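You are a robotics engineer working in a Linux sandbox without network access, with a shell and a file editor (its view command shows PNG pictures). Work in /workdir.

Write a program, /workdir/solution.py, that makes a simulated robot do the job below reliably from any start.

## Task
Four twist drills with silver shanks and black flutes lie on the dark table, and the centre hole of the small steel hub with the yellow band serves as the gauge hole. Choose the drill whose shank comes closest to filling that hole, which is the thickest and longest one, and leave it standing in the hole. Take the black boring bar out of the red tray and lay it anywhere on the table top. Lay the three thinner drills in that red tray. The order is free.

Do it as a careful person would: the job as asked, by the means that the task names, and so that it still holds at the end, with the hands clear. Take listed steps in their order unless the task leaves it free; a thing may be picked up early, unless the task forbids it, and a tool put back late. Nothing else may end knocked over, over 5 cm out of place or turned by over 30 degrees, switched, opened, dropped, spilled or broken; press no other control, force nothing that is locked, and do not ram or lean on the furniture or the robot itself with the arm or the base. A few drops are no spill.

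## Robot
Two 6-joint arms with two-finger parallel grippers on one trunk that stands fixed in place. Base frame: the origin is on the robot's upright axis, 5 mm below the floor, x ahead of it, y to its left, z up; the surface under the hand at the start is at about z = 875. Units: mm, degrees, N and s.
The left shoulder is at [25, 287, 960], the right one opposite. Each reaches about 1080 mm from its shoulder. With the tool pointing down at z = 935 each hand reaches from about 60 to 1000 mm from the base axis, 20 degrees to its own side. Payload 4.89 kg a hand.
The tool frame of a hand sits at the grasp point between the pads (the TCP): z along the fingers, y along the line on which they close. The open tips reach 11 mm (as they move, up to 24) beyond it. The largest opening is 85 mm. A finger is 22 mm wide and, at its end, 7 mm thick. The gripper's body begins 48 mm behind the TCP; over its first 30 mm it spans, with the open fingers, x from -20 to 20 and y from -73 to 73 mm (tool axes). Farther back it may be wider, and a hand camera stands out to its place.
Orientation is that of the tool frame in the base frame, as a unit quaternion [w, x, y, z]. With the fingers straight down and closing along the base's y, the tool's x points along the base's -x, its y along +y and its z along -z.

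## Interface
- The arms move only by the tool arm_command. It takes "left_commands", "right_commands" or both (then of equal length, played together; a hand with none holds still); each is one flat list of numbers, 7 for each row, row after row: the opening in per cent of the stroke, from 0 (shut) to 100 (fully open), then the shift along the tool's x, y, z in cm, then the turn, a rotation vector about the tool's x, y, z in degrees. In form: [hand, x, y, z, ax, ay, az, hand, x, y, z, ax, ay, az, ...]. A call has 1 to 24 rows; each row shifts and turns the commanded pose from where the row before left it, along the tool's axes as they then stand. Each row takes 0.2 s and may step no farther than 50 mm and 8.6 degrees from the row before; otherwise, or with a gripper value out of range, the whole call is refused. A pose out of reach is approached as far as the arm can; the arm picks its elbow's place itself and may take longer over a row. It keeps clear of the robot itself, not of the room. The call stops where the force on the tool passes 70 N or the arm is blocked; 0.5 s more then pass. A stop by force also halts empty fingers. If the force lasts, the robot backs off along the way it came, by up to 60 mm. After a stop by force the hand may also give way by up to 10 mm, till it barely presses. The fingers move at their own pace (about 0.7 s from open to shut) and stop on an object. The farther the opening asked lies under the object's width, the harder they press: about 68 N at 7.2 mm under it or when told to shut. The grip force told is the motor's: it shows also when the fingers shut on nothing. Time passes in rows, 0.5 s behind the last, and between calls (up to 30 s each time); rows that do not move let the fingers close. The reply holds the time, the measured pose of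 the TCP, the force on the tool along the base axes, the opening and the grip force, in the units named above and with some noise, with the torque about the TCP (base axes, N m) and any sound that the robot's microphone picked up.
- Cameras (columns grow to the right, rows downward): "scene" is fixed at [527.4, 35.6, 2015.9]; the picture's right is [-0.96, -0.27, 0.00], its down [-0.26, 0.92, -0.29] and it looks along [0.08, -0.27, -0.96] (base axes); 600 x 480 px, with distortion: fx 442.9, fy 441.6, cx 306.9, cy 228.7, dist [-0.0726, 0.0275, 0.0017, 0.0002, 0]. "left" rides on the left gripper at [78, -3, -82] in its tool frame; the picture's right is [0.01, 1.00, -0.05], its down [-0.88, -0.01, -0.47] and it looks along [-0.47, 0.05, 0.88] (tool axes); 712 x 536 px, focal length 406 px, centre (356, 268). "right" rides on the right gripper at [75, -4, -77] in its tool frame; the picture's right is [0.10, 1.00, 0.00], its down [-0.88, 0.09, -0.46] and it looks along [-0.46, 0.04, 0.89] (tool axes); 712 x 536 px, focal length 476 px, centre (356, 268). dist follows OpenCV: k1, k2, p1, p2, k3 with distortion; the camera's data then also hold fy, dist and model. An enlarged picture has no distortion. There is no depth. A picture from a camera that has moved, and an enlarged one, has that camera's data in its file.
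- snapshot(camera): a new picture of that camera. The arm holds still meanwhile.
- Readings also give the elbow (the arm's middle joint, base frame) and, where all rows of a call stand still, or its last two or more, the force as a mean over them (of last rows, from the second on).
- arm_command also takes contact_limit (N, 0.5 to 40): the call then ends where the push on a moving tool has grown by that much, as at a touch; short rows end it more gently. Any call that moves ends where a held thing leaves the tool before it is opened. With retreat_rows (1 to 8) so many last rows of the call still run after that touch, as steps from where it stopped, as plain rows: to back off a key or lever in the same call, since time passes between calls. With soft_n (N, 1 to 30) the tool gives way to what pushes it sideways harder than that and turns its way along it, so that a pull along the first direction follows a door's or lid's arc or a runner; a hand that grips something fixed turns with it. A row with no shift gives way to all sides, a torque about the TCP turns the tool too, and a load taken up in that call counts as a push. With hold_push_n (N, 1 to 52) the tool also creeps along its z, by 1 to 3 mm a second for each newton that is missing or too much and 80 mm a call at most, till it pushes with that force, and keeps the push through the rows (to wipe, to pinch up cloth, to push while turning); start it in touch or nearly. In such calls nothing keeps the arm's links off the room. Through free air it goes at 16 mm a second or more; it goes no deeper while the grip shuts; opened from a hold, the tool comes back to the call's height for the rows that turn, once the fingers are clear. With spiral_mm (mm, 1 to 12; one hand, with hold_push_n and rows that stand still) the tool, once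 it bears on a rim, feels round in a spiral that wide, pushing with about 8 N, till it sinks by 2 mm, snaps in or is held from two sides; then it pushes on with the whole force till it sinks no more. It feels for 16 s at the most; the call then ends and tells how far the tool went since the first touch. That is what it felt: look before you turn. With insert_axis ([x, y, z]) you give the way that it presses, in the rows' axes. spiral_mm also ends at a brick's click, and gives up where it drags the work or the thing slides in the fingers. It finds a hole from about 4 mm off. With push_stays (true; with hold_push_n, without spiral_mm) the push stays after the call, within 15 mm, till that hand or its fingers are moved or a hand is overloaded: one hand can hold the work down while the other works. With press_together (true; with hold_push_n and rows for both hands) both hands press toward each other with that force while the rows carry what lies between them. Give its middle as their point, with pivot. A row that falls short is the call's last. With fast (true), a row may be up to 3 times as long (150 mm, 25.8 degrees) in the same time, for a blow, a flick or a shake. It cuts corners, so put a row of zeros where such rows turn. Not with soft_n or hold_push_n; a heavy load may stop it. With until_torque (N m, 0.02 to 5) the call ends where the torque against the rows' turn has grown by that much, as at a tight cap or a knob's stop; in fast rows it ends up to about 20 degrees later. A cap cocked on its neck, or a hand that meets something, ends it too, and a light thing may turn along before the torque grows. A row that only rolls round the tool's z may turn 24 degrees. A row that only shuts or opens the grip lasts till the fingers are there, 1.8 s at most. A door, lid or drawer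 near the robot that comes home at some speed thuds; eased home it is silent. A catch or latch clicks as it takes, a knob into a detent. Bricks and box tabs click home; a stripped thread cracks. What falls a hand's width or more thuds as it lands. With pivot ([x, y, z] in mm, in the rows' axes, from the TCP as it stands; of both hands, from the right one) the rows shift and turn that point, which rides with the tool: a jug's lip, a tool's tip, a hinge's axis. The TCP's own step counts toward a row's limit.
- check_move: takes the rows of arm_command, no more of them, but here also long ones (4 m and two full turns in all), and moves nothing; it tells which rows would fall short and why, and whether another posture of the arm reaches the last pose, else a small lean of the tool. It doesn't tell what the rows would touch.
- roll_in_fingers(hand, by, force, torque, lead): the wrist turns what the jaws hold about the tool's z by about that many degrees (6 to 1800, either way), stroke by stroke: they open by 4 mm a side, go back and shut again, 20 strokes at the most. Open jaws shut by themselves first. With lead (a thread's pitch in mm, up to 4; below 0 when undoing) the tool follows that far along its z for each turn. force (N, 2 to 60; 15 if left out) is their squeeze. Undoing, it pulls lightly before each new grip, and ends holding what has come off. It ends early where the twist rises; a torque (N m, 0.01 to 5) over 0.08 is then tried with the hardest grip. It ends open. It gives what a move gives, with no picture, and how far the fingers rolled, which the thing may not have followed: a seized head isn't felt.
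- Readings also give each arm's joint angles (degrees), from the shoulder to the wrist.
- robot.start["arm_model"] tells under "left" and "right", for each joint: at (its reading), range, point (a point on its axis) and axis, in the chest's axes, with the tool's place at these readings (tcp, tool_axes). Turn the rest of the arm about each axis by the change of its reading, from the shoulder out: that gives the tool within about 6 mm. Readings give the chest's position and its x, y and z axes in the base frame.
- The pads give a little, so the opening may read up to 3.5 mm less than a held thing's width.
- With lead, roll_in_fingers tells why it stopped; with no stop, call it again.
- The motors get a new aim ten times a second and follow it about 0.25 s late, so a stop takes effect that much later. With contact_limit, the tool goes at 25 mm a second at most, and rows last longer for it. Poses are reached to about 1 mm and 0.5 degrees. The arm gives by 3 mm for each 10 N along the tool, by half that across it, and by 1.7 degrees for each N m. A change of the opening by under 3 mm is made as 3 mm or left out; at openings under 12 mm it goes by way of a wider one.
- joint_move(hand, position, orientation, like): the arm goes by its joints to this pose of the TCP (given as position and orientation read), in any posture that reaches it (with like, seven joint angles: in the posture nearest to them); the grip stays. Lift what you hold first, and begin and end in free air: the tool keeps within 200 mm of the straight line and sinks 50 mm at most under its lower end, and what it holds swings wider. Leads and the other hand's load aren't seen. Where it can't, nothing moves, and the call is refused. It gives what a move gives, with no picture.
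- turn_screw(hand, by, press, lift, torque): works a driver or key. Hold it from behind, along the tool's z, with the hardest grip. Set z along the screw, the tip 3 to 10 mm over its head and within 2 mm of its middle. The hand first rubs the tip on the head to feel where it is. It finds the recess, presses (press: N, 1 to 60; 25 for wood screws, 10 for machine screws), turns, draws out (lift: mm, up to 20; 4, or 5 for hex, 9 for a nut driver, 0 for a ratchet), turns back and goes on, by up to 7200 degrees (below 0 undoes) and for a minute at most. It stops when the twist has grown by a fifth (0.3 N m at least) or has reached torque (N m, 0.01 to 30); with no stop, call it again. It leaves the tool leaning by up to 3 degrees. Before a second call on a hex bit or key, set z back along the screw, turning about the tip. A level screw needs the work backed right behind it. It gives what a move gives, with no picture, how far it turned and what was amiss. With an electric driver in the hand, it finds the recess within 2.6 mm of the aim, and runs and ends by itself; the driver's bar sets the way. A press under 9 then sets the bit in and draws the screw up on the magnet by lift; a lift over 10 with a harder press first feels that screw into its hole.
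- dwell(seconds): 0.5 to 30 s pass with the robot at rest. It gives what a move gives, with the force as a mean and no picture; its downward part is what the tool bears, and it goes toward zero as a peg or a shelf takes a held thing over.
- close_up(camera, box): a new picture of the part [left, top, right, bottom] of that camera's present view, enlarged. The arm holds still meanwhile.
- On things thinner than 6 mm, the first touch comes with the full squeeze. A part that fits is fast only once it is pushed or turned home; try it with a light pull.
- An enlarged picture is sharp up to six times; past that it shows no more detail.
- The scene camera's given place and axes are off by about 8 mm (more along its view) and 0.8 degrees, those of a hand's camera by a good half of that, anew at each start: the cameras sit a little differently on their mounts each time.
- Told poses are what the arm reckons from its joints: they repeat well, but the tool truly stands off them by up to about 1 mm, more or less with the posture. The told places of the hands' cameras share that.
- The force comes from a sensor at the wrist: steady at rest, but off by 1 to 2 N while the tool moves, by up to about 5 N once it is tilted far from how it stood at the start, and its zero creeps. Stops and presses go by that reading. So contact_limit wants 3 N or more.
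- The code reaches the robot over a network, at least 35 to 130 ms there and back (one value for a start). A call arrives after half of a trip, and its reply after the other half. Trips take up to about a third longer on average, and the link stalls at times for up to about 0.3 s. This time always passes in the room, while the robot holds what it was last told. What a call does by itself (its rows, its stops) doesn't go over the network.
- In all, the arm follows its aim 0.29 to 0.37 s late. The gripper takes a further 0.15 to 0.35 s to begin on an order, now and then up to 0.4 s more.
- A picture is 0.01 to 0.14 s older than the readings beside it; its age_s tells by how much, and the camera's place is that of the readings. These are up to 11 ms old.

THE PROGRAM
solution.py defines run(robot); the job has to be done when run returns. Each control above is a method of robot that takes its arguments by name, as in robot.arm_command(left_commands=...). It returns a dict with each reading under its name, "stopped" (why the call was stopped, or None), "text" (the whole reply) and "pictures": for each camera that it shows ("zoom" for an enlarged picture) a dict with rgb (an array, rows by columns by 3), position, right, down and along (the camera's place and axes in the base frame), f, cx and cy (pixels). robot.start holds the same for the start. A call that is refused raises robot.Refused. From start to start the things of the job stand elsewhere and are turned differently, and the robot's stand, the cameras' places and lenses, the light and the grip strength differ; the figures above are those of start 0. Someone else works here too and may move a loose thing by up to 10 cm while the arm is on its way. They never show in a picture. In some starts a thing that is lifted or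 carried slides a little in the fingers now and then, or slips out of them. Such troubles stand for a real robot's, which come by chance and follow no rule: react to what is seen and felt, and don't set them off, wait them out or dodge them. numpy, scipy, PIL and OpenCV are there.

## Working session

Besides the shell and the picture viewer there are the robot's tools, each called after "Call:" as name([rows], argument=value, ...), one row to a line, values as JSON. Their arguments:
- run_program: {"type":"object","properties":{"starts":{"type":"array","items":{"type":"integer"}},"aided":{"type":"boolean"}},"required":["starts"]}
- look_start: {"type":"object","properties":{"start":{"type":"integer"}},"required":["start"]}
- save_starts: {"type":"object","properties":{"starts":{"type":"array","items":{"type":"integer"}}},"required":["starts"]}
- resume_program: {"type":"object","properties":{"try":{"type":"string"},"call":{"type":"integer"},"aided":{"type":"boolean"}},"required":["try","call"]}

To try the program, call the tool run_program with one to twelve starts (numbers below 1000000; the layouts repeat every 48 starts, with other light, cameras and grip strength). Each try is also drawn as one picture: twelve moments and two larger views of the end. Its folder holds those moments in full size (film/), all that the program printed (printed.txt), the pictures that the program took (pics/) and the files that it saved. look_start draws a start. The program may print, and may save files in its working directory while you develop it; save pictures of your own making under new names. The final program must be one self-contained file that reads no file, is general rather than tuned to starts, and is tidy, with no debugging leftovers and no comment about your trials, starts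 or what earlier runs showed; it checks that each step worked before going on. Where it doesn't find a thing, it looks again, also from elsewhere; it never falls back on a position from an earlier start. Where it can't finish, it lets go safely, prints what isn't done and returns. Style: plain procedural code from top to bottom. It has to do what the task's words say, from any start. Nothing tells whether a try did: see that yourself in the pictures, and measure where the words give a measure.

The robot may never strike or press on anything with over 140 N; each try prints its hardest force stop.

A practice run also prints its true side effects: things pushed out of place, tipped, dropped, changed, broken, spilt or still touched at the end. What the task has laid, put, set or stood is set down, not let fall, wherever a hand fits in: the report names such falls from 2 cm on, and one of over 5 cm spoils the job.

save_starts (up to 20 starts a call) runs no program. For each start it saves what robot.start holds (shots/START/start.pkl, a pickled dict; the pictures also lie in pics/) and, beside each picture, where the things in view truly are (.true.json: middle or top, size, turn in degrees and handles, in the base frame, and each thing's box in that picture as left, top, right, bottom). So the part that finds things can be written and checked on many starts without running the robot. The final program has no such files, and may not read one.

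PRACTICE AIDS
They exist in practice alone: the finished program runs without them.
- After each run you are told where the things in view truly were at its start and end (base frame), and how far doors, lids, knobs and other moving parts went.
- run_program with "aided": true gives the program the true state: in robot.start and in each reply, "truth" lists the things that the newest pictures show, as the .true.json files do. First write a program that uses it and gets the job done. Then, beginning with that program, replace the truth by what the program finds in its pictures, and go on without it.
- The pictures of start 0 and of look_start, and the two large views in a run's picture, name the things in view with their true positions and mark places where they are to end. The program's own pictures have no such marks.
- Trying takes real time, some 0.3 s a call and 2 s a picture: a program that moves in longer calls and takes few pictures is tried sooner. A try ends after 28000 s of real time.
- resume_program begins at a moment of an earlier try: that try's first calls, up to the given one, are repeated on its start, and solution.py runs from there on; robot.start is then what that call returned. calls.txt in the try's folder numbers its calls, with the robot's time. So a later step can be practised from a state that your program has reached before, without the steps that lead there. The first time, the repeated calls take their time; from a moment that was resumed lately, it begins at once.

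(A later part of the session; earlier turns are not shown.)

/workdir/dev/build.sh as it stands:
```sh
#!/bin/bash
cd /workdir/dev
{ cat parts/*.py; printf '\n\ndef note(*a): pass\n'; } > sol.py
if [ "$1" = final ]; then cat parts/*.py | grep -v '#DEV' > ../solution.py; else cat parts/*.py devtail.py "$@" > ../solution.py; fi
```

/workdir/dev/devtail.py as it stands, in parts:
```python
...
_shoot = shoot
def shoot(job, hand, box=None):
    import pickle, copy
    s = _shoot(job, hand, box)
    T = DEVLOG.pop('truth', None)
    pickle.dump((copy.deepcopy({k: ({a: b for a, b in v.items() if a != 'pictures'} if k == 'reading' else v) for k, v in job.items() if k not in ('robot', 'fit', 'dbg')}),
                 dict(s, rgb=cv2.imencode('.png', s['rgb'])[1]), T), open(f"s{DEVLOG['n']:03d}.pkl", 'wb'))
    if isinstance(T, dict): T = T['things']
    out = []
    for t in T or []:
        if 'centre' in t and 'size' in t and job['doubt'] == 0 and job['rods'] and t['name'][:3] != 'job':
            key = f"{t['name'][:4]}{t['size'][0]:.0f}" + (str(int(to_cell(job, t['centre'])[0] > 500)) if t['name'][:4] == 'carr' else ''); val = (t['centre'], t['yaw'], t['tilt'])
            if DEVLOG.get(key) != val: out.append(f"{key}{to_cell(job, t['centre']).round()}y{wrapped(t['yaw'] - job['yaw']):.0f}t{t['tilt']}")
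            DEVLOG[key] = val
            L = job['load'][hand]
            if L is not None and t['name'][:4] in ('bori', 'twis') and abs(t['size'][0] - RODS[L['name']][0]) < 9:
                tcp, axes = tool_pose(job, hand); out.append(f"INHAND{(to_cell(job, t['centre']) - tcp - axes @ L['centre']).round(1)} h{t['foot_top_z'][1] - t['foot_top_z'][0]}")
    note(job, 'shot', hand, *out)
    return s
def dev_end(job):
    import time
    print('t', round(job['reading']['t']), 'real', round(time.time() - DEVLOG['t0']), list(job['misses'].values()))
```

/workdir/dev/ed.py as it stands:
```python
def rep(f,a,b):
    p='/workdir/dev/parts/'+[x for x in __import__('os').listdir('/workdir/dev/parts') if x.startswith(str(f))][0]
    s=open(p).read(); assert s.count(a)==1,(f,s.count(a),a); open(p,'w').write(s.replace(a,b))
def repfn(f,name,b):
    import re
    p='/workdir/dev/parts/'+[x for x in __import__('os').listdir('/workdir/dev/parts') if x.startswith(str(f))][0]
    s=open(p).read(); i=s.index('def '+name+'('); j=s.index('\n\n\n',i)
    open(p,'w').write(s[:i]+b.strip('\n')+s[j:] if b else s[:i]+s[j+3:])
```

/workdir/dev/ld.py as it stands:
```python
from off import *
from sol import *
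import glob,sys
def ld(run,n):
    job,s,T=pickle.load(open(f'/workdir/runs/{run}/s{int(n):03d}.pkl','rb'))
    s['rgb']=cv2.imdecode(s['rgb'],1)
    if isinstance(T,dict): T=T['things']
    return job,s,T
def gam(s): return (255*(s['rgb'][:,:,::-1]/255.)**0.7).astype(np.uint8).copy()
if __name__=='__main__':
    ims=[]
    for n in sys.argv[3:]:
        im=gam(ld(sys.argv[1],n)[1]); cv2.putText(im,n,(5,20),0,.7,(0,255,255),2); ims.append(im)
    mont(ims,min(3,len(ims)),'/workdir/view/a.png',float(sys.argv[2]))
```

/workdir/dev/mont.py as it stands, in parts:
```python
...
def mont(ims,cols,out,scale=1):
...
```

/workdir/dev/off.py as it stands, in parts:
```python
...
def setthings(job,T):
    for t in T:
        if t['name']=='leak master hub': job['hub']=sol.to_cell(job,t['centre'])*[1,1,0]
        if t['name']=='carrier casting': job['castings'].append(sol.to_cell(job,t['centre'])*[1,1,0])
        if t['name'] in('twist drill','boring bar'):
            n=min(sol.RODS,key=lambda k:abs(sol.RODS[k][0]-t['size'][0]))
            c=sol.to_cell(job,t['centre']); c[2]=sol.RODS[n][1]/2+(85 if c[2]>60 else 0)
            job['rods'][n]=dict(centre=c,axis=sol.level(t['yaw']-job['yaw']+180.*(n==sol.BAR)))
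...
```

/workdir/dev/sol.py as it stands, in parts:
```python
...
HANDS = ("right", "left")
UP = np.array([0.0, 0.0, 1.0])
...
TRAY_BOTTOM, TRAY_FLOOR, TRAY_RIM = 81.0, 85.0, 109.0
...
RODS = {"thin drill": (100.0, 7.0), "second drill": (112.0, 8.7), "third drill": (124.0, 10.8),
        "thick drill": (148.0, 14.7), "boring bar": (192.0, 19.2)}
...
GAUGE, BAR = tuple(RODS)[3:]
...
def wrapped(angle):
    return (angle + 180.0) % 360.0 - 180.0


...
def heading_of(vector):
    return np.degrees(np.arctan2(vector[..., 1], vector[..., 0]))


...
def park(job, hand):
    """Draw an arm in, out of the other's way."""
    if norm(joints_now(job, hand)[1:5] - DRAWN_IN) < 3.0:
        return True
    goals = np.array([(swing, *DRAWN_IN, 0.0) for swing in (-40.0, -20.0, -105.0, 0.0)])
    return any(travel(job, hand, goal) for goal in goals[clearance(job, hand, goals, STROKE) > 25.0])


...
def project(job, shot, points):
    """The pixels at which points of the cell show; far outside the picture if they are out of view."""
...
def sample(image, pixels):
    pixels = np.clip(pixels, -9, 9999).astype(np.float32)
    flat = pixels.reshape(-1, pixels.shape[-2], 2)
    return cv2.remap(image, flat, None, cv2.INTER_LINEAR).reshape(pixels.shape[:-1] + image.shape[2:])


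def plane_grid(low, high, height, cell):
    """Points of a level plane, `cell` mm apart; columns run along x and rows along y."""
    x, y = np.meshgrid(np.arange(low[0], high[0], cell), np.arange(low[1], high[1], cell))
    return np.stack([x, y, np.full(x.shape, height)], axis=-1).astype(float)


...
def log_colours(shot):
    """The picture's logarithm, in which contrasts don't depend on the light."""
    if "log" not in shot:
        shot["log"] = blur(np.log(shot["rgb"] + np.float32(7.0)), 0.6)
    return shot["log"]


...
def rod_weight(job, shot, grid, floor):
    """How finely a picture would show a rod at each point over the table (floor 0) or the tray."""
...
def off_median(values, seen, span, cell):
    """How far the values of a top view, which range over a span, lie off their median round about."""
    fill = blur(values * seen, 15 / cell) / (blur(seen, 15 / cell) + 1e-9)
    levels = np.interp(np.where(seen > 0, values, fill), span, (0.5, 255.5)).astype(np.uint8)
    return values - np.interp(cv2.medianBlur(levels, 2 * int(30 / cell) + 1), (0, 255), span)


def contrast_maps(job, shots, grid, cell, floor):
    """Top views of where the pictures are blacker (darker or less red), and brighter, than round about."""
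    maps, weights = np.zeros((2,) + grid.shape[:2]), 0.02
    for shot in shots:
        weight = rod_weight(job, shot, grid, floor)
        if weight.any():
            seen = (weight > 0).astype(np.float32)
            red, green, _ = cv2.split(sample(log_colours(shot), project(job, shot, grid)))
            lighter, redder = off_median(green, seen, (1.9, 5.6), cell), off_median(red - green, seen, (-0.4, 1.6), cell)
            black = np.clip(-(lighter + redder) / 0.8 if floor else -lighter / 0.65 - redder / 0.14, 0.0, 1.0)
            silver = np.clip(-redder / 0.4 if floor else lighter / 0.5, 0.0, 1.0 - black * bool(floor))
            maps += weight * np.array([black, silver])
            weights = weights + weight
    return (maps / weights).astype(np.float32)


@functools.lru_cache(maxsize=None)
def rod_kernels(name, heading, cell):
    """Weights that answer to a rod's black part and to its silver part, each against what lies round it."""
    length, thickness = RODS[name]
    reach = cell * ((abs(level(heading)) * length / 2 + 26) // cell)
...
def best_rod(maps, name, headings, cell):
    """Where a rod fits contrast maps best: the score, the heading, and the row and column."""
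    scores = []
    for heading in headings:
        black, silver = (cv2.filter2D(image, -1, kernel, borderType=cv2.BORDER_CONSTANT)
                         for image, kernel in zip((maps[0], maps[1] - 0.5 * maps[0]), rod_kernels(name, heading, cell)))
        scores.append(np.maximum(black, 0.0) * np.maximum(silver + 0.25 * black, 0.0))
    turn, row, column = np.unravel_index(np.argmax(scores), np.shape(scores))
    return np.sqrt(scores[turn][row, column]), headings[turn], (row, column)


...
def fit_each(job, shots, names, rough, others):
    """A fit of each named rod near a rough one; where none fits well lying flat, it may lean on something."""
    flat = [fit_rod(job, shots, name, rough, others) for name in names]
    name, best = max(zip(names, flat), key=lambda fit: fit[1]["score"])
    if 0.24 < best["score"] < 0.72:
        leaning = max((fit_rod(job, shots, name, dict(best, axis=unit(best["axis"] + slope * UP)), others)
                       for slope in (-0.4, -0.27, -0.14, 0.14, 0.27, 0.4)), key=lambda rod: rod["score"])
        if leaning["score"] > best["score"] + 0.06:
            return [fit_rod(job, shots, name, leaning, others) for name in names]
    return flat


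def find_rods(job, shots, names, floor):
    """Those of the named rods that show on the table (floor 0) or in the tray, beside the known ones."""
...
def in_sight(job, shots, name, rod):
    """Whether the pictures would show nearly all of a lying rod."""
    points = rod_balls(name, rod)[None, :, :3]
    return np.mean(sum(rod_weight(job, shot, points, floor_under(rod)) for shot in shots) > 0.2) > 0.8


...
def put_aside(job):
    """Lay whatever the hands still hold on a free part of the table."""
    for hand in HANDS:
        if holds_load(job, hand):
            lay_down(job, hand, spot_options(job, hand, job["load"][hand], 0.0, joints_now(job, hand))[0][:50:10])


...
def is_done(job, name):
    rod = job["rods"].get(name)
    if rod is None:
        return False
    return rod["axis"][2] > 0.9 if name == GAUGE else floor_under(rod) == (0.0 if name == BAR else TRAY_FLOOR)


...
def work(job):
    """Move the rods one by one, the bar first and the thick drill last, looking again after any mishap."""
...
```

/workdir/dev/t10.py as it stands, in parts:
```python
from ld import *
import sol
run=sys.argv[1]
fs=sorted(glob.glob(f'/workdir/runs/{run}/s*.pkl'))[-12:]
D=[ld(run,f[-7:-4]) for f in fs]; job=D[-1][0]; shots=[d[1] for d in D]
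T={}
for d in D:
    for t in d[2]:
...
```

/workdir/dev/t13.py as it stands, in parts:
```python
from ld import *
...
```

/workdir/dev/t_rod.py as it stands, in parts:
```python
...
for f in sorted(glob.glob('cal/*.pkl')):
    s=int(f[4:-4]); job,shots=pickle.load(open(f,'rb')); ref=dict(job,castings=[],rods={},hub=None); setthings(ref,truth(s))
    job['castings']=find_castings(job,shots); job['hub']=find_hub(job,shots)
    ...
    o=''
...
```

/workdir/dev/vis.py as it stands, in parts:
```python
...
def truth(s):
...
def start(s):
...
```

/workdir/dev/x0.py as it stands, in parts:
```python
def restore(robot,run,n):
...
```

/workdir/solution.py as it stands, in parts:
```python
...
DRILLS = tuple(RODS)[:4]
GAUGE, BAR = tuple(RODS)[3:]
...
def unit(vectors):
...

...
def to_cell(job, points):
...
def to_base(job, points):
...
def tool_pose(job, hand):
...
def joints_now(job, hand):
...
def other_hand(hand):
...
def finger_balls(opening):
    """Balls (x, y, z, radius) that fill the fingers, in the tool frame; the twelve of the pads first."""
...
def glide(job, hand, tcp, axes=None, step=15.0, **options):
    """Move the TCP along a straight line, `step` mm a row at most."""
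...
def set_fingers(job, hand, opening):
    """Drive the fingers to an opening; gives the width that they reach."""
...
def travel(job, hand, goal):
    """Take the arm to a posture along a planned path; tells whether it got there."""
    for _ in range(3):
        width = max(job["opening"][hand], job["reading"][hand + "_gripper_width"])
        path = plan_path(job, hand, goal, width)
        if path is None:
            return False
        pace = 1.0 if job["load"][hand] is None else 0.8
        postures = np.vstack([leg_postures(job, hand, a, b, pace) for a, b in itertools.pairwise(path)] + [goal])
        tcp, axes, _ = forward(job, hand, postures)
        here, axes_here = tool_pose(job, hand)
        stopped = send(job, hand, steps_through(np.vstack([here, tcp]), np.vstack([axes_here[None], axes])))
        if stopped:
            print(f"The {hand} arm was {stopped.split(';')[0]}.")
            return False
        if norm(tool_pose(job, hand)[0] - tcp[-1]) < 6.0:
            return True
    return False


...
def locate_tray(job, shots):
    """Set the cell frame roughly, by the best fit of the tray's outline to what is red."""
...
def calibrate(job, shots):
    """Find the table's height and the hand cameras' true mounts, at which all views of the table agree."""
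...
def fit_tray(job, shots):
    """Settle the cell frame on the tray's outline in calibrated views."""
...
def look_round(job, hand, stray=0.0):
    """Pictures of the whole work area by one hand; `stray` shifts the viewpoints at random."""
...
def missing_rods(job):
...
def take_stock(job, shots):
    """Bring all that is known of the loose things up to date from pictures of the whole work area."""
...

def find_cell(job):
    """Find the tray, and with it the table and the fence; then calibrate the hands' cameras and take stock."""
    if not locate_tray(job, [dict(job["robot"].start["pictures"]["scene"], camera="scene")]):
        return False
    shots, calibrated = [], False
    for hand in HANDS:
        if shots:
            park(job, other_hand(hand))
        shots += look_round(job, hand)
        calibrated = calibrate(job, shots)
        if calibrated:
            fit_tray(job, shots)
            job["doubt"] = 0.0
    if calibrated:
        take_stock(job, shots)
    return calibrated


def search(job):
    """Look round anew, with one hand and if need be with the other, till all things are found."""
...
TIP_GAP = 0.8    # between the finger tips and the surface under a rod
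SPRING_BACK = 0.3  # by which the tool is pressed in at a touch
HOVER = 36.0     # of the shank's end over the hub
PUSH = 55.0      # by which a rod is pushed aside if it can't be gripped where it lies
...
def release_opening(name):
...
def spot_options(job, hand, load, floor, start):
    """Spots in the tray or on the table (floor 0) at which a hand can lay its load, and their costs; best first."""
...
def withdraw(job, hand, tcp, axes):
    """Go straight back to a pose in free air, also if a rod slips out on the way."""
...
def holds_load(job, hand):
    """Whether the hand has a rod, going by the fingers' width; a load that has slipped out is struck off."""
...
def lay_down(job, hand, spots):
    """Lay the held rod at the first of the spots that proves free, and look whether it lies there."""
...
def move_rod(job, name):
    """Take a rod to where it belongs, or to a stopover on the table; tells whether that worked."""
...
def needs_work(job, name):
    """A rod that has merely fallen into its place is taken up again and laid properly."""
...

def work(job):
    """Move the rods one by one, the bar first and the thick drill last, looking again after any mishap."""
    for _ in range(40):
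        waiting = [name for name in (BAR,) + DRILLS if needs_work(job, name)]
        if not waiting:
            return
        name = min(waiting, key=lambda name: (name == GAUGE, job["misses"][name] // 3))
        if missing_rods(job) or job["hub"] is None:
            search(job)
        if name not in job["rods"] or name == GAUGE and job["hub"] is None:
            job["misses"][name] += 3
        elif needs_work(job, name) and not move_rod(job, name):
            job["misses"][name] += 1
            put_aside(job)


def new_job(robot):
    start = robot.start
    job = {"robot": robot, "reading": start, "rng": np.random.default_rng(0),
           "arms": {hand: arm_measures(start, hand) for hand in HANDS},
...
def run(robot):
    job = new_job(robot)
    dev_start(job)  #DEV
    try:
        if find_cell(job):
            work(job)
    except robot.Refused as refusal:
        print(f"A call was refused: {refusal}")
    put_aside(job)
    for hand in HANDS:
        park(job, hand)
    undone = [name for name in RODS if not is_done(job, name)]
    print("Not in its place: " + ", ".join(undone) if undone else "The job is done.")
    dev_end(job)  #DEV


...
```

View /workdir/view/a.png

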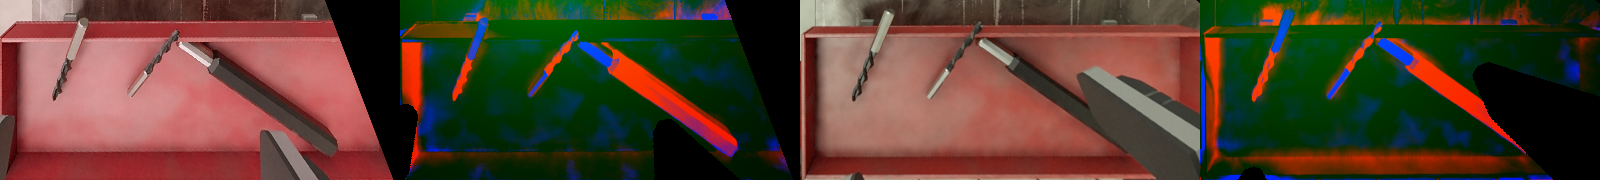

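```bash
cd /workdir/dev; python3 - <<'E'
from ed import *
rep(50,'''"""A fit of each named rod near a rough one; where none fits well lying flat, it may lean on something."""''','''"""A fit of each named rod near a rough one; one that has fallen and fits badly may lean on something."""''')
rep(50,'''    if 0.24 < best["score"] < 0.72:''','''    if job["fallen"].intersection(names) and 0.24 < best["score"] < 0.72:''')
E
./build.sh; sed -i "s/job,shots=pickle.load(open(f,'rb'));/job,shots=pickle.load(open(f,'rb')); job['fallen']=set();/" t_rod.py; python3 t_rod.py 2>&1 | cut -c1-200
cat > x4.py <<'E'
def run(robot):
    job=restore(robot,'015_start7',95)
    print(job['fallen'],list(job['rods']))
    work(job); put_aside(job)
    for hand in HANDS: park(job,hand)
    print([name for name in RODS if not is_done(job, name)]); dev_end(job)
E
./build.sh x0.py x4.py
```

```text
0  seco 0.94(3,0.8,-0) thic 0.92(-0,-0.7,-0) thir 0.76(-2,-1.4,1) thin 0.83(1,-0.1,-0) bori 0.71(0,0.9,2) own [1 3 2 0] rest [0.21] [0.03] 8.4
1  thic 0.86(2,-0.1,-0) seco 0.83(2,-0.5,-0) thir 0.71(2,0.1,-1) thin 0.87(2,-0.8,1) bori 0.72(-1,2.4,2) own [3 1 1 0] rest [0.25] [0.06] 8.3
109  seco 0.96(1,-0.0,-2) thir 0.80(3,-0.4,-1) thic 0.91(-2,1.1,1) thin 0.81(1,0.5,1) bori 0.67(0,5.3,5) own [1 1 3 0] rest [0.25] [0.11] 8.4
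12  thir 0.76(2,1.9,-2) thic 0.88(-0,0.3,1) seco 0.76(4,-0.4,-0) thin 0.86(0,-0.4,-0) bori 0.72(1,0.2,2) own [1 3 1 0] rest [0.3] [0.04] 8.2
13  seco 0.98(2,-0.6,-1) thic 0.94(-3,1.4,3) thir 0.69(5,0.2,-0) thin 0.84(-0,0.6,-0) own [1 3 1 0] rest [0.2] [0.0] 7.7
139  thir 0.89(1,0.8,-1) seco 0.88(-0,1.4,1) thic 0.87(3,0.1,1) thin 0.92(-0,1.2,-1) bori 0.73(0,-0.2,1) own [2 1 3 0] rest [0.24] [0.09] 8.3
14  seco 0.95(1,-0.5,-1) thic 0.86(-1,0.9,1) thir 0.83(0,1.1,1) thin 0.88(-0,0.8,-1) bori 0.68(2,1.6,1) own [0 3 2 0] rest [0.25] [0.05] 8.4
18  seco 0.87(-1,-0.9,0) thic 0.88(-2,0.3,1) thin 0.81(-1,0.0,-2) thir 0.67(-0,0.0,2) bori 0.72(3,1.3,2) own [1 3 0 2] rest [0.21] [0.05] 8.3
2  thir 0.97(-0,-0.1,1) seco 0.98(-1,-0.5,-1) thic 0.93(0,0.5,-1) thin 0.91(-1,-0.1,-1) bori 0.70(1,3.6,4) own [2 1 3 0] rest [0.18] [0.12] 8.1
22  seco 0.98(-0,-0.0,2) thir 0.77(-2,1.4,-1) thic 0.82(5,-0.7,1) thin 0.79(0,0.8,-1) bori 0.73(1,1.5,3) own [1 1 3 0] rest [0.27] [0.04] 8.2
27  thir 0.81(-0,0.9,-1) seco 0.80(3,-0.9,0) thin 0.89(1,0.6,0) thic 0.78(3,0.2,1) bori 0.72(1,1.9,3) own [1 0 0 3] rest [0.18] [0.06] 8.6
29  seco 0.95(0,0.5,2) thir 0.87(0,0.8,3) thic 0.86(1,-0.6,1) thin 0.80(1,0.4,1) bori 0.74(1,1.5,2) own [1 2 3 0] rest [0.22] [0.06] 8.9
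3  seco 0.90(0,1.7,2) thir 0.81(0,-0.7,1) thic 0.89(-0,0.5,1) thin 0.86(0,-0.4,1) bori 0.76(-1,4.8,4) own [1 1 3 0] rest [0.23] [0.11] 8.5
33  seco 0.93(0,0.7,0) thic 0.93(2,-0.5,-1) thin 0.82(-0,-0.4,-1) thir 0.70(-1,0.3,-1) own [1 3 0 2] rest [0.25] [0.02] 7.9
4  thir 0.85(1,-0.3,-1) seco 0.85(2,1.6,0) thin 0.86(0,0.3,1) bori 0.71(3,2.5,2) own [1 1 0 1] rest [0.19] [0.05] 8.3
42  seco 0.94(-2,0.3,1) thic 0.89(1,-1.7,-0) thin 0.94(-1,0.9,-0) thir 0.78(-2,0.3,2) bori 0.71(-1,6.0,5) own [1 3 0 2] rest [0.26] [0.04] 6.9
43  seco 0.91(1,-0.9,1) thir 0.83(-1,-0.2,-1) thic 0.85(3,1.8,1) thin 0.89(0,-1.6,-0) own [1 2 3 0] rest [0.23] [0.07] 8.0
46  seco 0.80(-0,1.1,2) thir 0.75(-1,-1.4,3) thic 0.78(-0,2.1,1) thin 0.67(0,-0.4,-2) bori 0.72(2,0.5,2) own [1 2 3 0] rest [0.26] [0.09] 8.2
5  thir 0.66(2,1.0,-3) thic 0.80(2,0.2,0) thin 0.85(2,-0.7,0) seco 0.63(0,-0.8,1) bori 0.67(3,1.7,2) own [1 3 0 0] rest [0.26] [0.04] 8.2
```

Call:
resume_program(try="015_start7", call=95, aided=true)

```text
start 7: the program ran to its end; ended at 474 s after 133 calls; force stops 0; side effects: none; picture: runs/016_start7/film.png
truly, at the start (base frame, mm): boring bar middle [728.0, 182.0, 969.0], turned -51.0 degrees; bay 7 table top [749.0, -255.0, 875.0], turned -139.0 degrees; twist drill middle [445.0, -122.0, 880.0], turned -88.0 degrees; red tool tray top [780.0, 122.0, 960.0], turned -49.0 degrees; twist drill middle [680.0, 26.0, 880.0], turned 49.0 degrees; twist drill middle [674.0, -51.0, 879.0], turned -157.0 degrees; twist drill middle [587.0, -166.0, 882.0], turned -168.0 degrees; hub bore top [750.0, -235.0, 885.0], turned -104.0 degrees; leak master hub middle [750.0, -235.0, 897.0], turned -127.0 degrees; red tool tray middle [780.0, 122.0, 970.0], turned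 -49.0 degrees; job card middle [776.0, 250.0, 1425.0], turned -49.0 degrees; carrier casting middle [823.0, -372.0, 896.0], turned -7.0 degrees
truly, at the end (base frame, mm): boring bar middle [490.0, -44.0, 884.0], turned 101.0 degrees; bay 7 table top [749.0, -255.0, 875.0], turned -139.0 degrees; twist drill middle [781.0, 125.0, 965.0], turned 91.0 degrees; red tool tray top [779.0, 121.0, 960.0], turned -50.0 degrees; twist drill middle [830.0, 65.0, 965.0], turned 90.0 degrees; twist drill middle [740.0, 150.0, 964.0], turned -91.0 degrees; twist drill middle [749.0, -233.0, 959.0], turned -83.0 degrees; hub bore top [750.0, -234.0, 885.0], turned -104.0 degrees
{'boring bar', 'second drill', 'third drill', 'thin drill', 'thick drill'} []
[]
t 474 real 410 [0, 0, 0, 0, 1]
```

```bash
cd /workdir/dev; cat > t14.py <<'E'
from off import *
from sol import *
import glob
for f in sorted(glob.glob('cal/*.pkl')):
    s=int(f[4:-4]); job,shots=pickle.load(open(f,'rb')); job['fallen']=set(); ref=dict(job,castings=[],rods={},hub=None); setthings(ref,truth(s))
    R=find_rods(job,shots,(BAR,),TRAY_FLOOR); sb=[round(float(x[0]['score']),2) for x in job['dbg']]
    o=''
    for n,r in R.items():
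        q=ref['rods'].get(n)
        if q: d=r['centre']-q['centre']; o+=f" {n[:4]} {r['score']:.2f}({d@q['axis']:.0f},{d@np.cross(UP,q['axis']):.1f},{wrapped(heading_of(r['axis'])-heading_of(q['axis'])):.0f})"
    print(s,o,sb,len(shots),[int(in_sight(job,[x],BAR,ref['rods'][BAR])) for x in shots],ref['rods'][BAR]['centre'].round(),round(heading_of(ref['rods'][BAR]['axis'])))
E
python3 t14.py; grep -v '^\[[0-9]*\] [0-9.]*     ' ../runs/016_start7/log.txt | cut -c1-220 | head -90
```

```text
0  bori 0.71(0,0.9,2) [0.71, 0.03] 12 [0, 0, 0, 1, 0, 0, 0, 0, 0, 1, 0, 0] [-80.  -0.  95.] 178
1  bori 0.72(-1,2.4,2) [0.72, 0.06] 12 [0, 0, 0, 1, 0, 0, 0, 0, 0, 1, 0, 0] [-82.   0.  95.] 178
109  bori 0.67(0,5.3,5) [0.67, 0.11] 12 [0, 0, 0, 1, 0, 0, 0, 0, 0, 1, 0, 0] [-81.  -1.  95.] 178
12  bori 0.72(1,0.2,2) [0.72, 0.04] 12 [0, 0, 0, 1, 0, 0, 0, 0, 0, 1, 0, 0] [-80.  -1.  95.] 178
13  [0.01, 0.0] 10 [0, 0, 0, 0, 0, 0, 0, 0, 0, 0] [-80.  -1.  95.] 177
139  bori 0.73(0,-0.2,1) [0.73, 0.09] 12 [0, 0, 0, 1, 0, 0, 0, 0, 0, 1, 0, 0] [-81.  -0.  95.] 178
14  bori 0.68(2,1.6,1) [0.68, 0.05] 12 [0, 0, 0, 1, 0, 0, 0, 0, 0, 1, 0, 0] [-81.   1.  95.] 179
18  bori 0.72(3,1.3,2) [0.72, 0.05] 12 [0, 0, 0, 1, 0, 0, 0, 0, 0, 1, 0, 0] [-80.  -1.  95.] 178
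2  bori 0.70(1,3.6,4) [0.7, 0.12] 12 [0, 0, 0, 1, 0, 0, 0, 0, 0, 1, 0, 0] [-80.  -0.  95.] 178
22  bori 0.73(1,1.5,3) [0.73, 0.04] 12 [0, 0, 0, 1, 0, 0, 0, 0, 0, 1, 0, 0] [-81.  -0.  95.] 178
27  bori 0.72(1,1.9,3) [0.72, 0.06] 12 [0, 0, 0, 1, 0, 0, 0, 0, 0, 1, 0, 0] [-82.  -0.  95.] 178
29  bori 0.74(1,1.5,2) [0.74, 0.06] 12 [0, 0, 0, 1, 0, 0, 0, 0, 0, 1, 0, 0] [-80.  -1.  95.] 178
3  bori 0.76(-1,4.8,4) [0.76, 0.11] 12 [0, 0, 0, 1, 0, 0, 0, 0, 0, 1, 0, 0] [-81.  -0.  95.] 178
33  [0.23, 0.02] 10 [0, 0, 0, 0, 0, 0, 0, 0, 0, 0] [-80.   0.  95.] 178
4  bori 0.71(3,2.5,2) [0.71, 0.05] 12 [0, 0, 0, 1, 0, 0, 0, 0, 0, 1, 0, 0] [-80.   0.  95.] 178
42  bori 0.71(-1,6.0,5) [0.71, 0.04] 6 [0, 0, 0, 1, 0, 0] [-80.  -2.  95.] 178
43  [0.3, 0.07] 10 [0, 0, 0, 0, 0, 0, 0, 0, 0, 0] [-79.   1.  95.] 178
46  bori 0.72(2,0.5,2) [0.72, 0.09] 12 [0, 0, 0, 1, 0, 0, 0, 0, 0, 1, 0, 0] [-80.  -1.  95.] 178
5  bori 0.67(3,1.7,2) [0.67, 0.04] 12 [0, 0, 0, 1, 0, 0, 0, 0, 0, 1, 0, 0] [-81.  -0.  95.] 178
[3] 203.2 shot left
[5] 206.3 shot left
[7] 209.9 shot left
[9] 212.5 shot left
[11] 215.5 shot left
[13] 218.9 shot left
[13] 218.9 standing 0.0
[13] 218.9 standing -0.15351161
[13] 218.9 standing 0.0
[13] 218.9 standing 0.0
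[13] 218.9 standing 0.010482969
[13] 218.9 standing -0.023239303
[13] 218.9 seek ('boring bar',) 85.0 [[0.79]
 [0.17]]
[13] 218.9 seek ('thin drill', 'second drill', 'third drill', 'thick drill') 0.0 [[0.74 0.86 0.83 0.49]
 [0.72 0.67 0.75 0.83]
 [0.21 0.2  0.19 0.15]
 [0.12 0.18 0.16 0.12]
 [0.2  0.19 0.15 0.13]]
[13] 218.9 seek ('thin drill', 'third drill') 85.0 [[0.9  0.63]
 [0.8  0.48]
 [0.25 0.25]]
[13] 218.9 stock [array([ 396., -287.,    0.])] [ 250.  -255.5    0. ] {'bori': '[63.5 -2.  94.6]h32s0.79', 'seco': '[ 210.  -201.     4.4]h5s0.86', 'thic': '[ 284.  -315.     7.4]h78s0.83', 'thir': '[-130.2  -40.6  106.
[13] 218.9 plan boring bar ('right', array([ 11.52, 180.  , -30.  ,   0.  ]), True)
[17] 242.8 shot right
[17] 242.8 check boring bar [57.4 -3.5 94.6]h33s0.66 [63.5 -2.  94.6]h32s0.79
[20] 249.3 touch -0.91
[22] 252.2 width boring bar 18.2
[24] 255.4 lay boring bar [ -60. -330.    0.  330.]
[26] 260.5 shot right
[28] 265.9 touch -0.99
[31] 269.3 shot right
[31] 269.3 check boring bar [ -60.4 -328.6    9.6]h-30s0.42 [ -60.  -330.     9.6]h-30s0.00
[34] 276.2 shot right
[36] 279.2 shot right
[38] 284.2 shot right
[40] 287.2 shot right
[42] 290.2 shot right
[44] 293.0 shot right
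[44] 293.0 check second drill [ 209.9 -200.     4.4]h6s0.85 [ 210.  -201.     4.4]h5s0.86
[44] 293.0 check thick drill [ 284.2 -314.     7.4]h77s0.76 [ 284.  -315.     7.4]h78s0.83
[44] 293.0 check third drill [-128.6  -15.   100.3]h122s0.68 [-130.2  -40.6  106. ]h112s0.63
[44] 293.0 check thin drill [-51.7 -40.1 106.1]h-65s0.81 [-50.  -41.3 106.4]h-64s0.80
[44] 293.0 seek ('boring bar',) 85.0 [[0.14]
 [0.03]]
[44] 293.0 seek ('boring bar',) 0.0 [[0.67]
 [0.14]]
[44] 293.0 stock [array([ 396., -290.,    0.])] [ 249.5 -255.     0. ] {'seco': '[ 209.9 -200.     4.4]h6s0.85', 'thic': '[ 284.2 -314.     7.4]h77s0.76', 'thir': '[-128.6  -15.   100.3]h122s0.68', 'thin': '[-51.7 -40.1 
[44] 293.0 plan thin drill ('right', array([-20., 180.,  15.,   0.]), True)
[46] 299.6 shot right
[46] 299.6 check thin drill [-51.2 -38.8 106.4]h-61s0.51 [-51.7 -40.1 106.1]h-65s0.81
[49] 306.6 touch -0.94
[51] 309.2 width thin drill 8.0
[53] 312.5 lay thin drill [-50. -12.  85. -40.]
[55] 314.8 shot right
[57] 320.5 touch -1.18
[60] 323.9 shot right
[60] 323.9 check thin drill [-49.5  -9.8  88.5]h-40s0.63 [-50.  -12.   88.5]h-40s0.00
[60] 323.9 plan second drill ('right', array([-22.4, 180. , -15. ,   0. ]), True)
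[62] 328.4 shot right
[62] 328.4 check second drill [ 207.  -201.3    4.4]h8s0.88 [ 209.9 -200.     4.4]h6s0.85
[65] 335.1 touch -0.82
[67] 337.8 width second drill 12.5
[69] 341.0 lay second drill [  0.   2.  85. 140.]
[72] 352.1 shot right bori186[ -63. -328.    9.]y150t90 twis124[ -2.   2. 146.]y140t180 twis112[-127.  -10.   90.]y130t0 INHAND[-126.4  -12.   -54. ] h9.0 twis100[-47. -12.  89.]y-42t60 twis148[ 284. -315.    7.]y76t180 
[74] 357.8 touch -1.0
[77] 361.2 shot right twis124[-1.  3. 90.]y140t180
[77] 361.2 check second drill [-0.6  1.2 89.4]h139s0.99 [ 0.   2.  89.4]h140s0.00
[77] 361.2 plan third drill ('right', array([  4.96, 180.  , -30.  ,   0.  ]), True)
[79] 364.3 shot right
[79] 364.3 check third drill [-128.1  -10.2  105.3]h130s0.56 [-128.6  -15.   100.3]h122s0.68
[82] 371.2 touch -0.85
[84] 373.9 width third drill 10.3
[86] 377.1 lay third drill [ 75.   2.  85. 140.]
[88] 379.8 shot right INHAND[-76.5   1.1 -70.8] h11.0 twis112[ 76.   1. 146.]y139t1
[90] 385.6 touch -1.42
[93] 389.1 shot right twis112[76.  1. 90.]y139t0
[93] 389.1 check third drill [75.1  0.6 90.4]h138s0.72 [75.   2.  90.4]h140s0.00
[93] 389.1 plan thick drill ('right', array([-64., 180.,   0.,   0.]), False)
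[95] 394.1 shot right carr1880[ 403. -289.   21.]y42t0 carr1881[ 637. -311.   21.]y-103t0
[98] 400.3 touch -0.47
[100] 403.0 width thick drill 16.7
[102] 406.2 lay thick drill [ 165. -330.    0.  120.]
[104] 410.4 shot right twis148[ 167. -331.   61.]y119t180 INHAND[ 0.7 -1.5 -0.3] h15.0
[106] 415.7 touch -0.37
[109] 419.1 shot right twis148[ 165. -331.    7.]y120t180
[109] 419.1 plan thick drill ('right', array([  2.,   0., -40.,   0.]), True)
[112] 426.7 shot right
[112] 426.7 check thick drill [ 164.6 -331.4    7.4]h119s1.03 [ 165.  -330.     7.4]h120s0.00
[115] 432.9 touch -0.67
```

View /workdir/runs/016_start7/film.png

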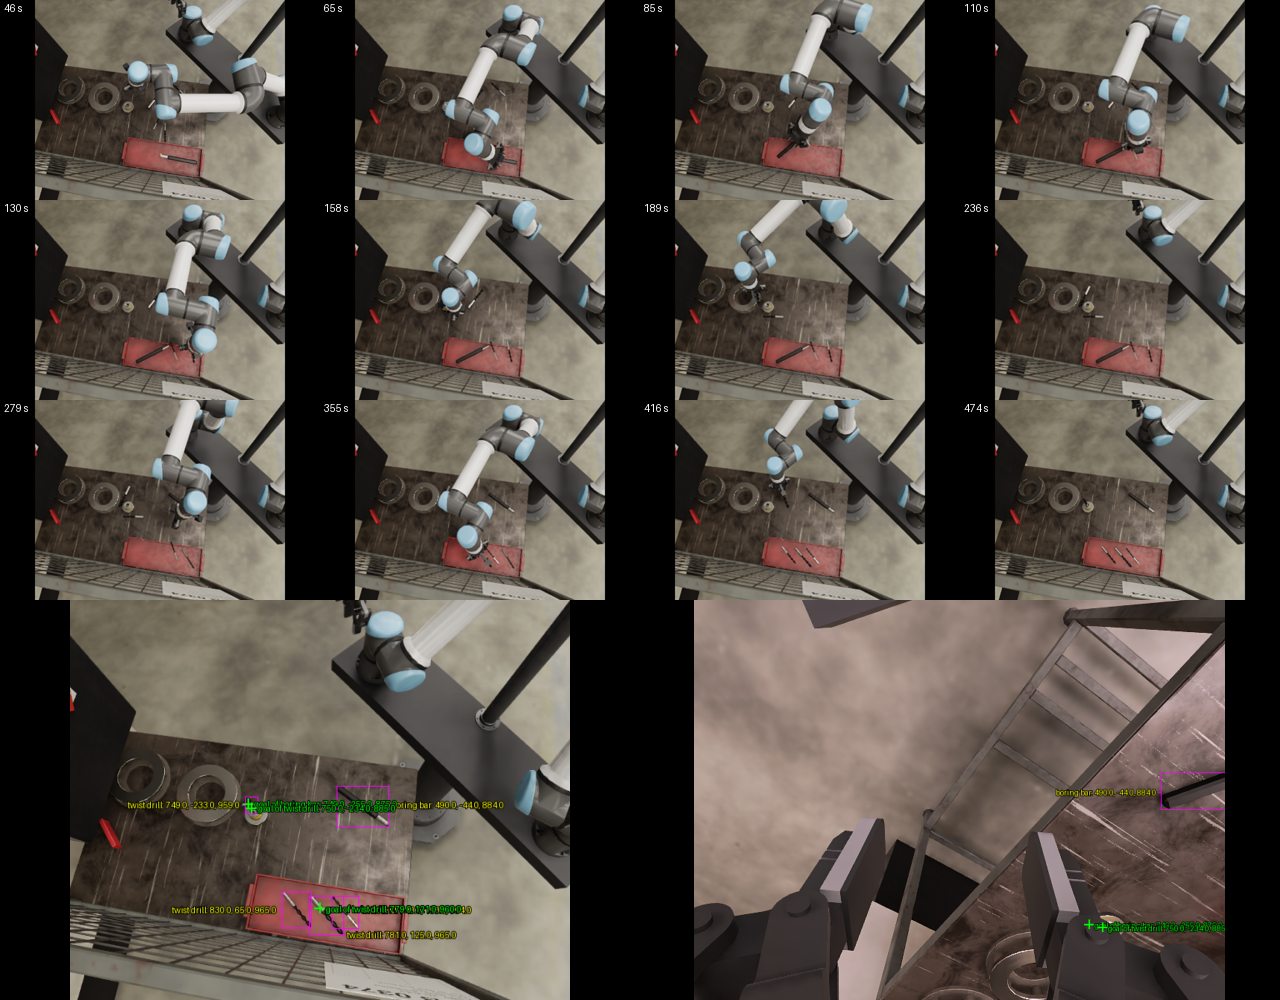

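```bash
cd /workdir/dev; cat > t15.py <<'E'
from ld import *
rows=[]
for s in (42,109,3):
    job,shots=pickle.load(open(f'cal/{s}.pkl','rb')); job['fallen']=set()
    grid=plane_grid((-200,-70),(60,70),94.6,.7)
    s=shots[3]
    w=rod_weight(job,s,grid,85.)
    m=contrast_maps(job,[s],grid,.7,85.)
    im=sample(gam(s),project(job,s,grid)); c=(np.dstack([m[1],m[0]*0+w/8,m[0]])*255).astype(np.uint8)
    red, green, _ = cv2.split(sample(log_colours(s), project(job, s, grid))); seen=(w>0).astype(np.float32)
    re=off_median(red - green, seen, (-0.4, 1.6), .7)
    rows.append(np.hstack([im,c,np.dstack([np.clip(128+re*200,0,255).astype(np.uint8)]*3)]))
mont(rows,1,'/workdir/view/a.png',1.)
E
python3 t15.py
```

```text
(no output)
```

View /workdir/view/a.png

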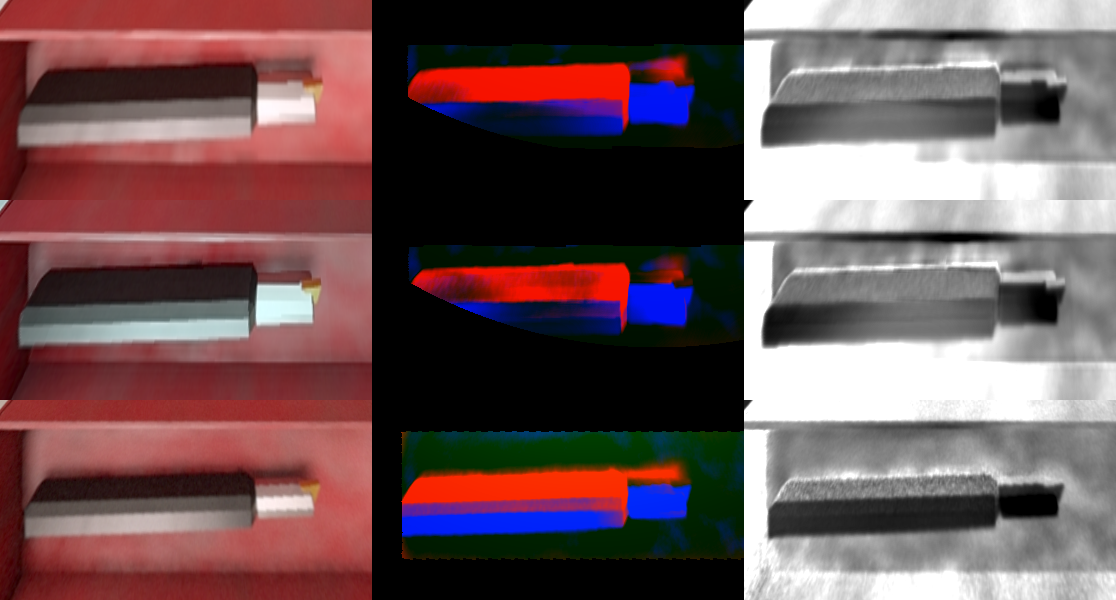

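```bash
cd /workdir/dev; python3 - <<'E'
from ed import *
repfn(50,'contrast_maps','''
def contrast_maps(job, shots, grid, cell, floor):
    """Top views of where the pictures show a rod's body against the table or the tray, and where silver."""
    maps, weights = np.zeros((2,) + grid.shape[:2]), 0.02
    for shot in shots:
        weight = rod_weight(job, shot, grid, floor)
        if weight.any():
            seen = (weight > 0).astype(np.float32)
            red, green, _ = cv2.split(sample(log_colours(shot), project(job, shot, grid)))
            lighter, redder = off_median(green, seen, (1.9, 5.6), cell), off_median(red - green, seen, (-0.4, 1.6), cell)
            if floor:
                black, grey = np.clip([-(lighter + redder) / 0.8, -redder / 0.4], 0.0, 1.0)
                body, silver = np.minimum(black + grey, 1.0), np.minimum(grey, 1.0 - black)
            else:
                black, silver = np.clip([-lighter / 0.65 - redder / 0.14, lighter / 0.5], 0.0, 1.0)
                body = black
            maps += weight * np.array([body, silver - 0.5 * black])
            weights = weights + weight
    return (maps / weights).astype(np.float32)
''')
rep(50,'zip((maps[0], maps[1] - 0.5 * maps[0]), rod_kernels','zip(maps, rod_kernels')
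E
./build.sh; python3 t13.py; python3 t14.py | cut -c1-45; python3 t10.py 015_start7
```

```text
0 34
[[ 0.56  0.37  0.04  0.    0.  ]
 [ 0.92  0.48  0.08  1.    0.  ]
 [ 1.04  0.59  0.19 16.    1.  ]]
1 23
[[0.71 0.42 0.04 0.   0.  ]
 [0.89 0.47 0.07 1.   1.  ]
 [0.99 0.54 0.16 5.   2.  ]]
2 18
[[0.81 0.45 0.03 0.   0.  ]
 [0.96 0.5  0.06 1.   1.  ]
 [1.03 0.6  0.09 8.   1.  ]]
3 0
4 9
[[0.58 0.46 0.01 0.   0.  ]
 [0.83 0.54 0.05 2.   1.  ]
 [0.99 0.65 0.06 7.   1.  ]]
0  bori 0.97(2,-1.1,1) [0.97, 0.09] 12 [0, 0,
1  bori 0.90(1,-0.5,1) [0.9, 0.07] 12 [0, 0, 
109  bori 0.79(2,-0.6,1) [0.79, 0.03] 12 [0, 
12  bori 0.91(2,-1.7,1) [0.91, 0.04] 12 [0, 0
13  [0.02, 0.0] 10 [0, 0, 0, 0, 0, 0, 0, 0, 0
139  bori 0.86(0,-0.2,1) [0.86, 0.13] 12 [0, 
14  bori 0.89(2,0.6,0) [0.89, 0.08] 12 [0, 0,
18  bori 0.87(3,-0.7,0) [0.87, 0.06] 12 [0, 0
2  bori 0.84(3,-2.3,1) [0.84, 0.05] 12 [0, 0,
22  bori 0.92(3,-1.4,2) [0.92, 0.11] 12 [0, 0
27  bori 0.90(3,-1.0,1) [0.9, 0.05] 12 [0, 0,
29  bori 0.92(2,-0.5,1) [0.92, 0.06] 12 [0, 0
3  bori 0.76(3,-5.0,-1) [0.76, 0.05] 12 [0, 0
33  [0.28, 0.03] 10 [0, 0, 0, 0, 0, 0, 0, 0, 
4  bori 0.93(3,-0.5,0) [0.93, 0.1] 12 [0, 0, 
42  bori 0.66(-2,5.0,5) [0.66, 0.18] 6 [0, 0,
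43  [0.38, 0.06] 10 [0, 0, 0, 0, 0, 0, 0, 0, 
46  bori 0.90(3,-1.5,1) [0.9, 0.04] 12 [0, 0,
5  bori 0.85(3,-0.3,1) [0.85, 0.04] 12 [0, 0,
['bori[64. -0. 95.]h33p0.00s0.73', 'seco[ 210. -200.    4.]h6p0.00s0.88', 'thic[ 284. -314.    7.]h77p0.00s0.84', 'thir[-130.  -41.  106.]h113p-0.26s0.57', 'thin[-49. -37. 101.]h-60p0.26s0.73'] 10
['bori[64.  0. 95.]h33p0.00s0.61', 'seco[ 211. -201.    4.]h7p0.00s0.88', 'thic[ 284. -314.    7.]h78p0.00s0.77', 'thir[-129.  -40.  106.]h111p-0.26s0.64', 'thin[-43. -39.  88.]h126p0.00s0.51'] 11
['bori[61. -3. 95.]h33p0.00s0.79', 'seco[ 210. -201.    4.]h6p0.00s0.87', 'thic[ 284. -314.    7.]h77p0.00s0.81', 'thin[-49. -39. 101.]h-60p0.26s0.78'] 12
```

```bash
cd /workdir/dev; python3 - <<'E'
from ed import *
repfn(55,'find_cell','''
def find_tray(job):
    """Find the tray by the scene camera; failing that, draw the hands back and look again with all cameras."""
    shots = [dict(job["robot"].start["pictures"]["scene"], camera="scene")]
    for _ in range(2):
        if locate_tray(job, shots):
            return True
        for hand in HANDS:
            tcp, shoulder = tool_pose(job, hand)[0], to_cell(job, job["arms"][hand]["root"])
            glide(job, hand, tcp + 80.0 * unit((shoulder - tcp) * (1, 1, 0)), contact_limit=10.0)
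            shots.append(shoot(job, hand))
        shots.append(dict(job["robot"].snapshot(camera="scene")["pictures"]["scene"], camera="scene"))
    return locate_tray(job, shots)


def survey(job):
    """Look round with both hands, anew if need be, till their cameras are calibrated; then take stock."""
    shots = []
    for stray in (0.0, 50.0, 50.0):
        for hand in HANDS:
            if shots:
                park(job, other_hand(hand))
            shots += look_round(job, hand, stray)
            calibrated = calibrate(job, shots)
            if calibrated:
                fit_tray(job, shots)
                job["doubt"] = 0.0
        if calibrated:
            take_stock(job, shots)
            return True
    return False
''')
repfn(40,'shoot','''
def shoot(job, hand):
    """A new picture by a hand's camera, with the places of the fingers that hide part of it."""
    shot = dict(job["robot"].snapshot(camera=hand)["pictures"][hand], camera=hand)
    tcp, axes = tool_pose(job, hand)
    balls = finger_balls(job["reading"][hand + "_gripper_width"])
    shot["fingers"] = np.column_stack([to_base(job, tcp + balls[:, :3] @ axes.T), balls[:, 3]])
    return shot
''')
repfn(70,'put_aside','''
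def let_go(job, hand):
    """Lower a held rod on to whatever lies under it and open the fingers; it has to be looked for afterwards."""
    name = job["load"][hand]["name"]
    tcp, axes = tool_pose(job, hand)
    if glide(job, hand, tcp * (1, 1, 0), axes, step=4.0, contact_limit=6.0) and holds_load(job, hand):
        set_fingers(job, hand, release_opening(name))
        job["load"][hand] = None
        job["fallen"].add(name)
    withdraw(job, hand, tcp, axes)


def put_aside(job):
    """Lay whatever the hands still hold on a free part of the table or, failing that, where they are."""
    for hand in HANDS:
        if holds_load(job, hand):
            lay_down(job, hand, spot_options(job, hand, job["load"][hand], 0.0, joints_now(job, hand))[0][:50:10])
        if holds_load(job, hand):
            let_go(job, hand)
''')
rep(70,'''    try:
        if find_cell(job):
            work(job)
    except robot.Refused as refusal:
        print(f"A call was refused: {refusal}")
    put_aside(job)
    for hand in HANDS:
        park(job, hand)
''','''    for _ in range(3):
        try:
            if job["rods"] or find_tray(job) and survey(job):
                work(job)
            break
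        except robot.Refused as refusal:
            print(f"A call was refused: {refusal}")
''')
repfn(70,'work','''
def work(job):
    """Move the rods one by one, the bar first and the thick drill last, looking again after any mishap."""
    for _ in range(40):
        put_aside(job)
        waiting = [name for name in (BAR,) + DRILLS if needs_work(job, name)]
        if not waiting:
            break
        name = min(waiting, key=lambda name: (name == GAUGE, job["misses"][name] // 3))
        if missing_rods(job) or job["hub"] is None:
            search(job)
        if name not in job["rods"] or name == GAUGE and job["hub"] is None:
            job["misses"][name] += 3
        elif needs_work(job, name) and not move_rod(job, name):
            job["misses"][name] += 1
    put_aside(job)
    for hand in (job["hand"], other_hand(job["hand"])):
        park(job, hand)
''')
rep(60,'SPRING_BACK = 0.3  # by which the tool is pressed in at a touch\n','')
E
grep -n SPRING_BACK parts/*; sed -i 's/def shoot(job, hand, box=None):/def shoot(job, hand):/; s/_shoot(job, hand, box)/_shoot(job, hand)/' devtail.py; ./build.sh; python3 -c "import ast;ast.parse(open('/workdir/solution.py').read())"; df -h /workdir | tail -1; du -sh /workdir/runs; cat slips.py t3.py
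```

```text
/dev/vda        252G  3.5G   78G   5% /
1.6G	/workdir/runs
import re,sys,glob,numpy as np
K={'thin':'twis100','second':'twis112','third':'twis124','thick':'twis148','boring':'bori\\d+'}
for f in sorted(x for a in sys.argv[1:] for x in glob.glob(f'/workdir/runs/{a}*/log.txt')):
    L=open(f).read().split('\n'); name=None; out=[]
    for i,l in enumerate(L):
        m=re.search(r'\] ([\d.]+) width (\w+)',l)
        if m: name=m[2]; t0=float(m[1])
        if 'left the tool' in l:
            p=np.fromstring(re.search(r'\[([^\[\]]*)\] F ',l)[1],sep=' '); t=float(l.split()[1]); e='?'
            for l2 in L[i:]:
                m=re.search(K[name]+r'\[([^\]]*)\]',l2)
                if m: e=np.fromstring(m[1],sep=' ').astype(int).tolist(); break
            out.append(f"{l.split()[0]}{name}+{t-t0:.0f}s{p.round().astype(int).tolist()}>{e}".replace(', ',','))
        if 'blocked' in l: out.append(l.split()[0]+'BLOCKED')
    if out: print(f.split('/')[-2],*out)
from ld import *
import os
for run in sys.argv[1:]:
    last={}
    for f in sorted(glob.glob(f'/workdir/runs/{run}/s*.pkl')):
        job,s,T=pickle.load(open(f,'rb'))
        if isinstance(T,dict): T=T['things']
        for t in T or []:
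            if 'centre' in t and t['name'][:4] in ('twis','bori','leak','red '):
                k=t['name'][:4]+str(int(t['size'][0])); c=np.array(t['centre'])
                if k in last and 8<norm(c-last[k][0])<125 and abs(c[2]-last[k][0][2])<3: print(run,k,last[k][1],f[-7:-4],round(job['reading']['t']),to_cell(job,last[k][0]).round(),to_cell(job,c).round())
                last[k]=c,f[-7:-4]
```

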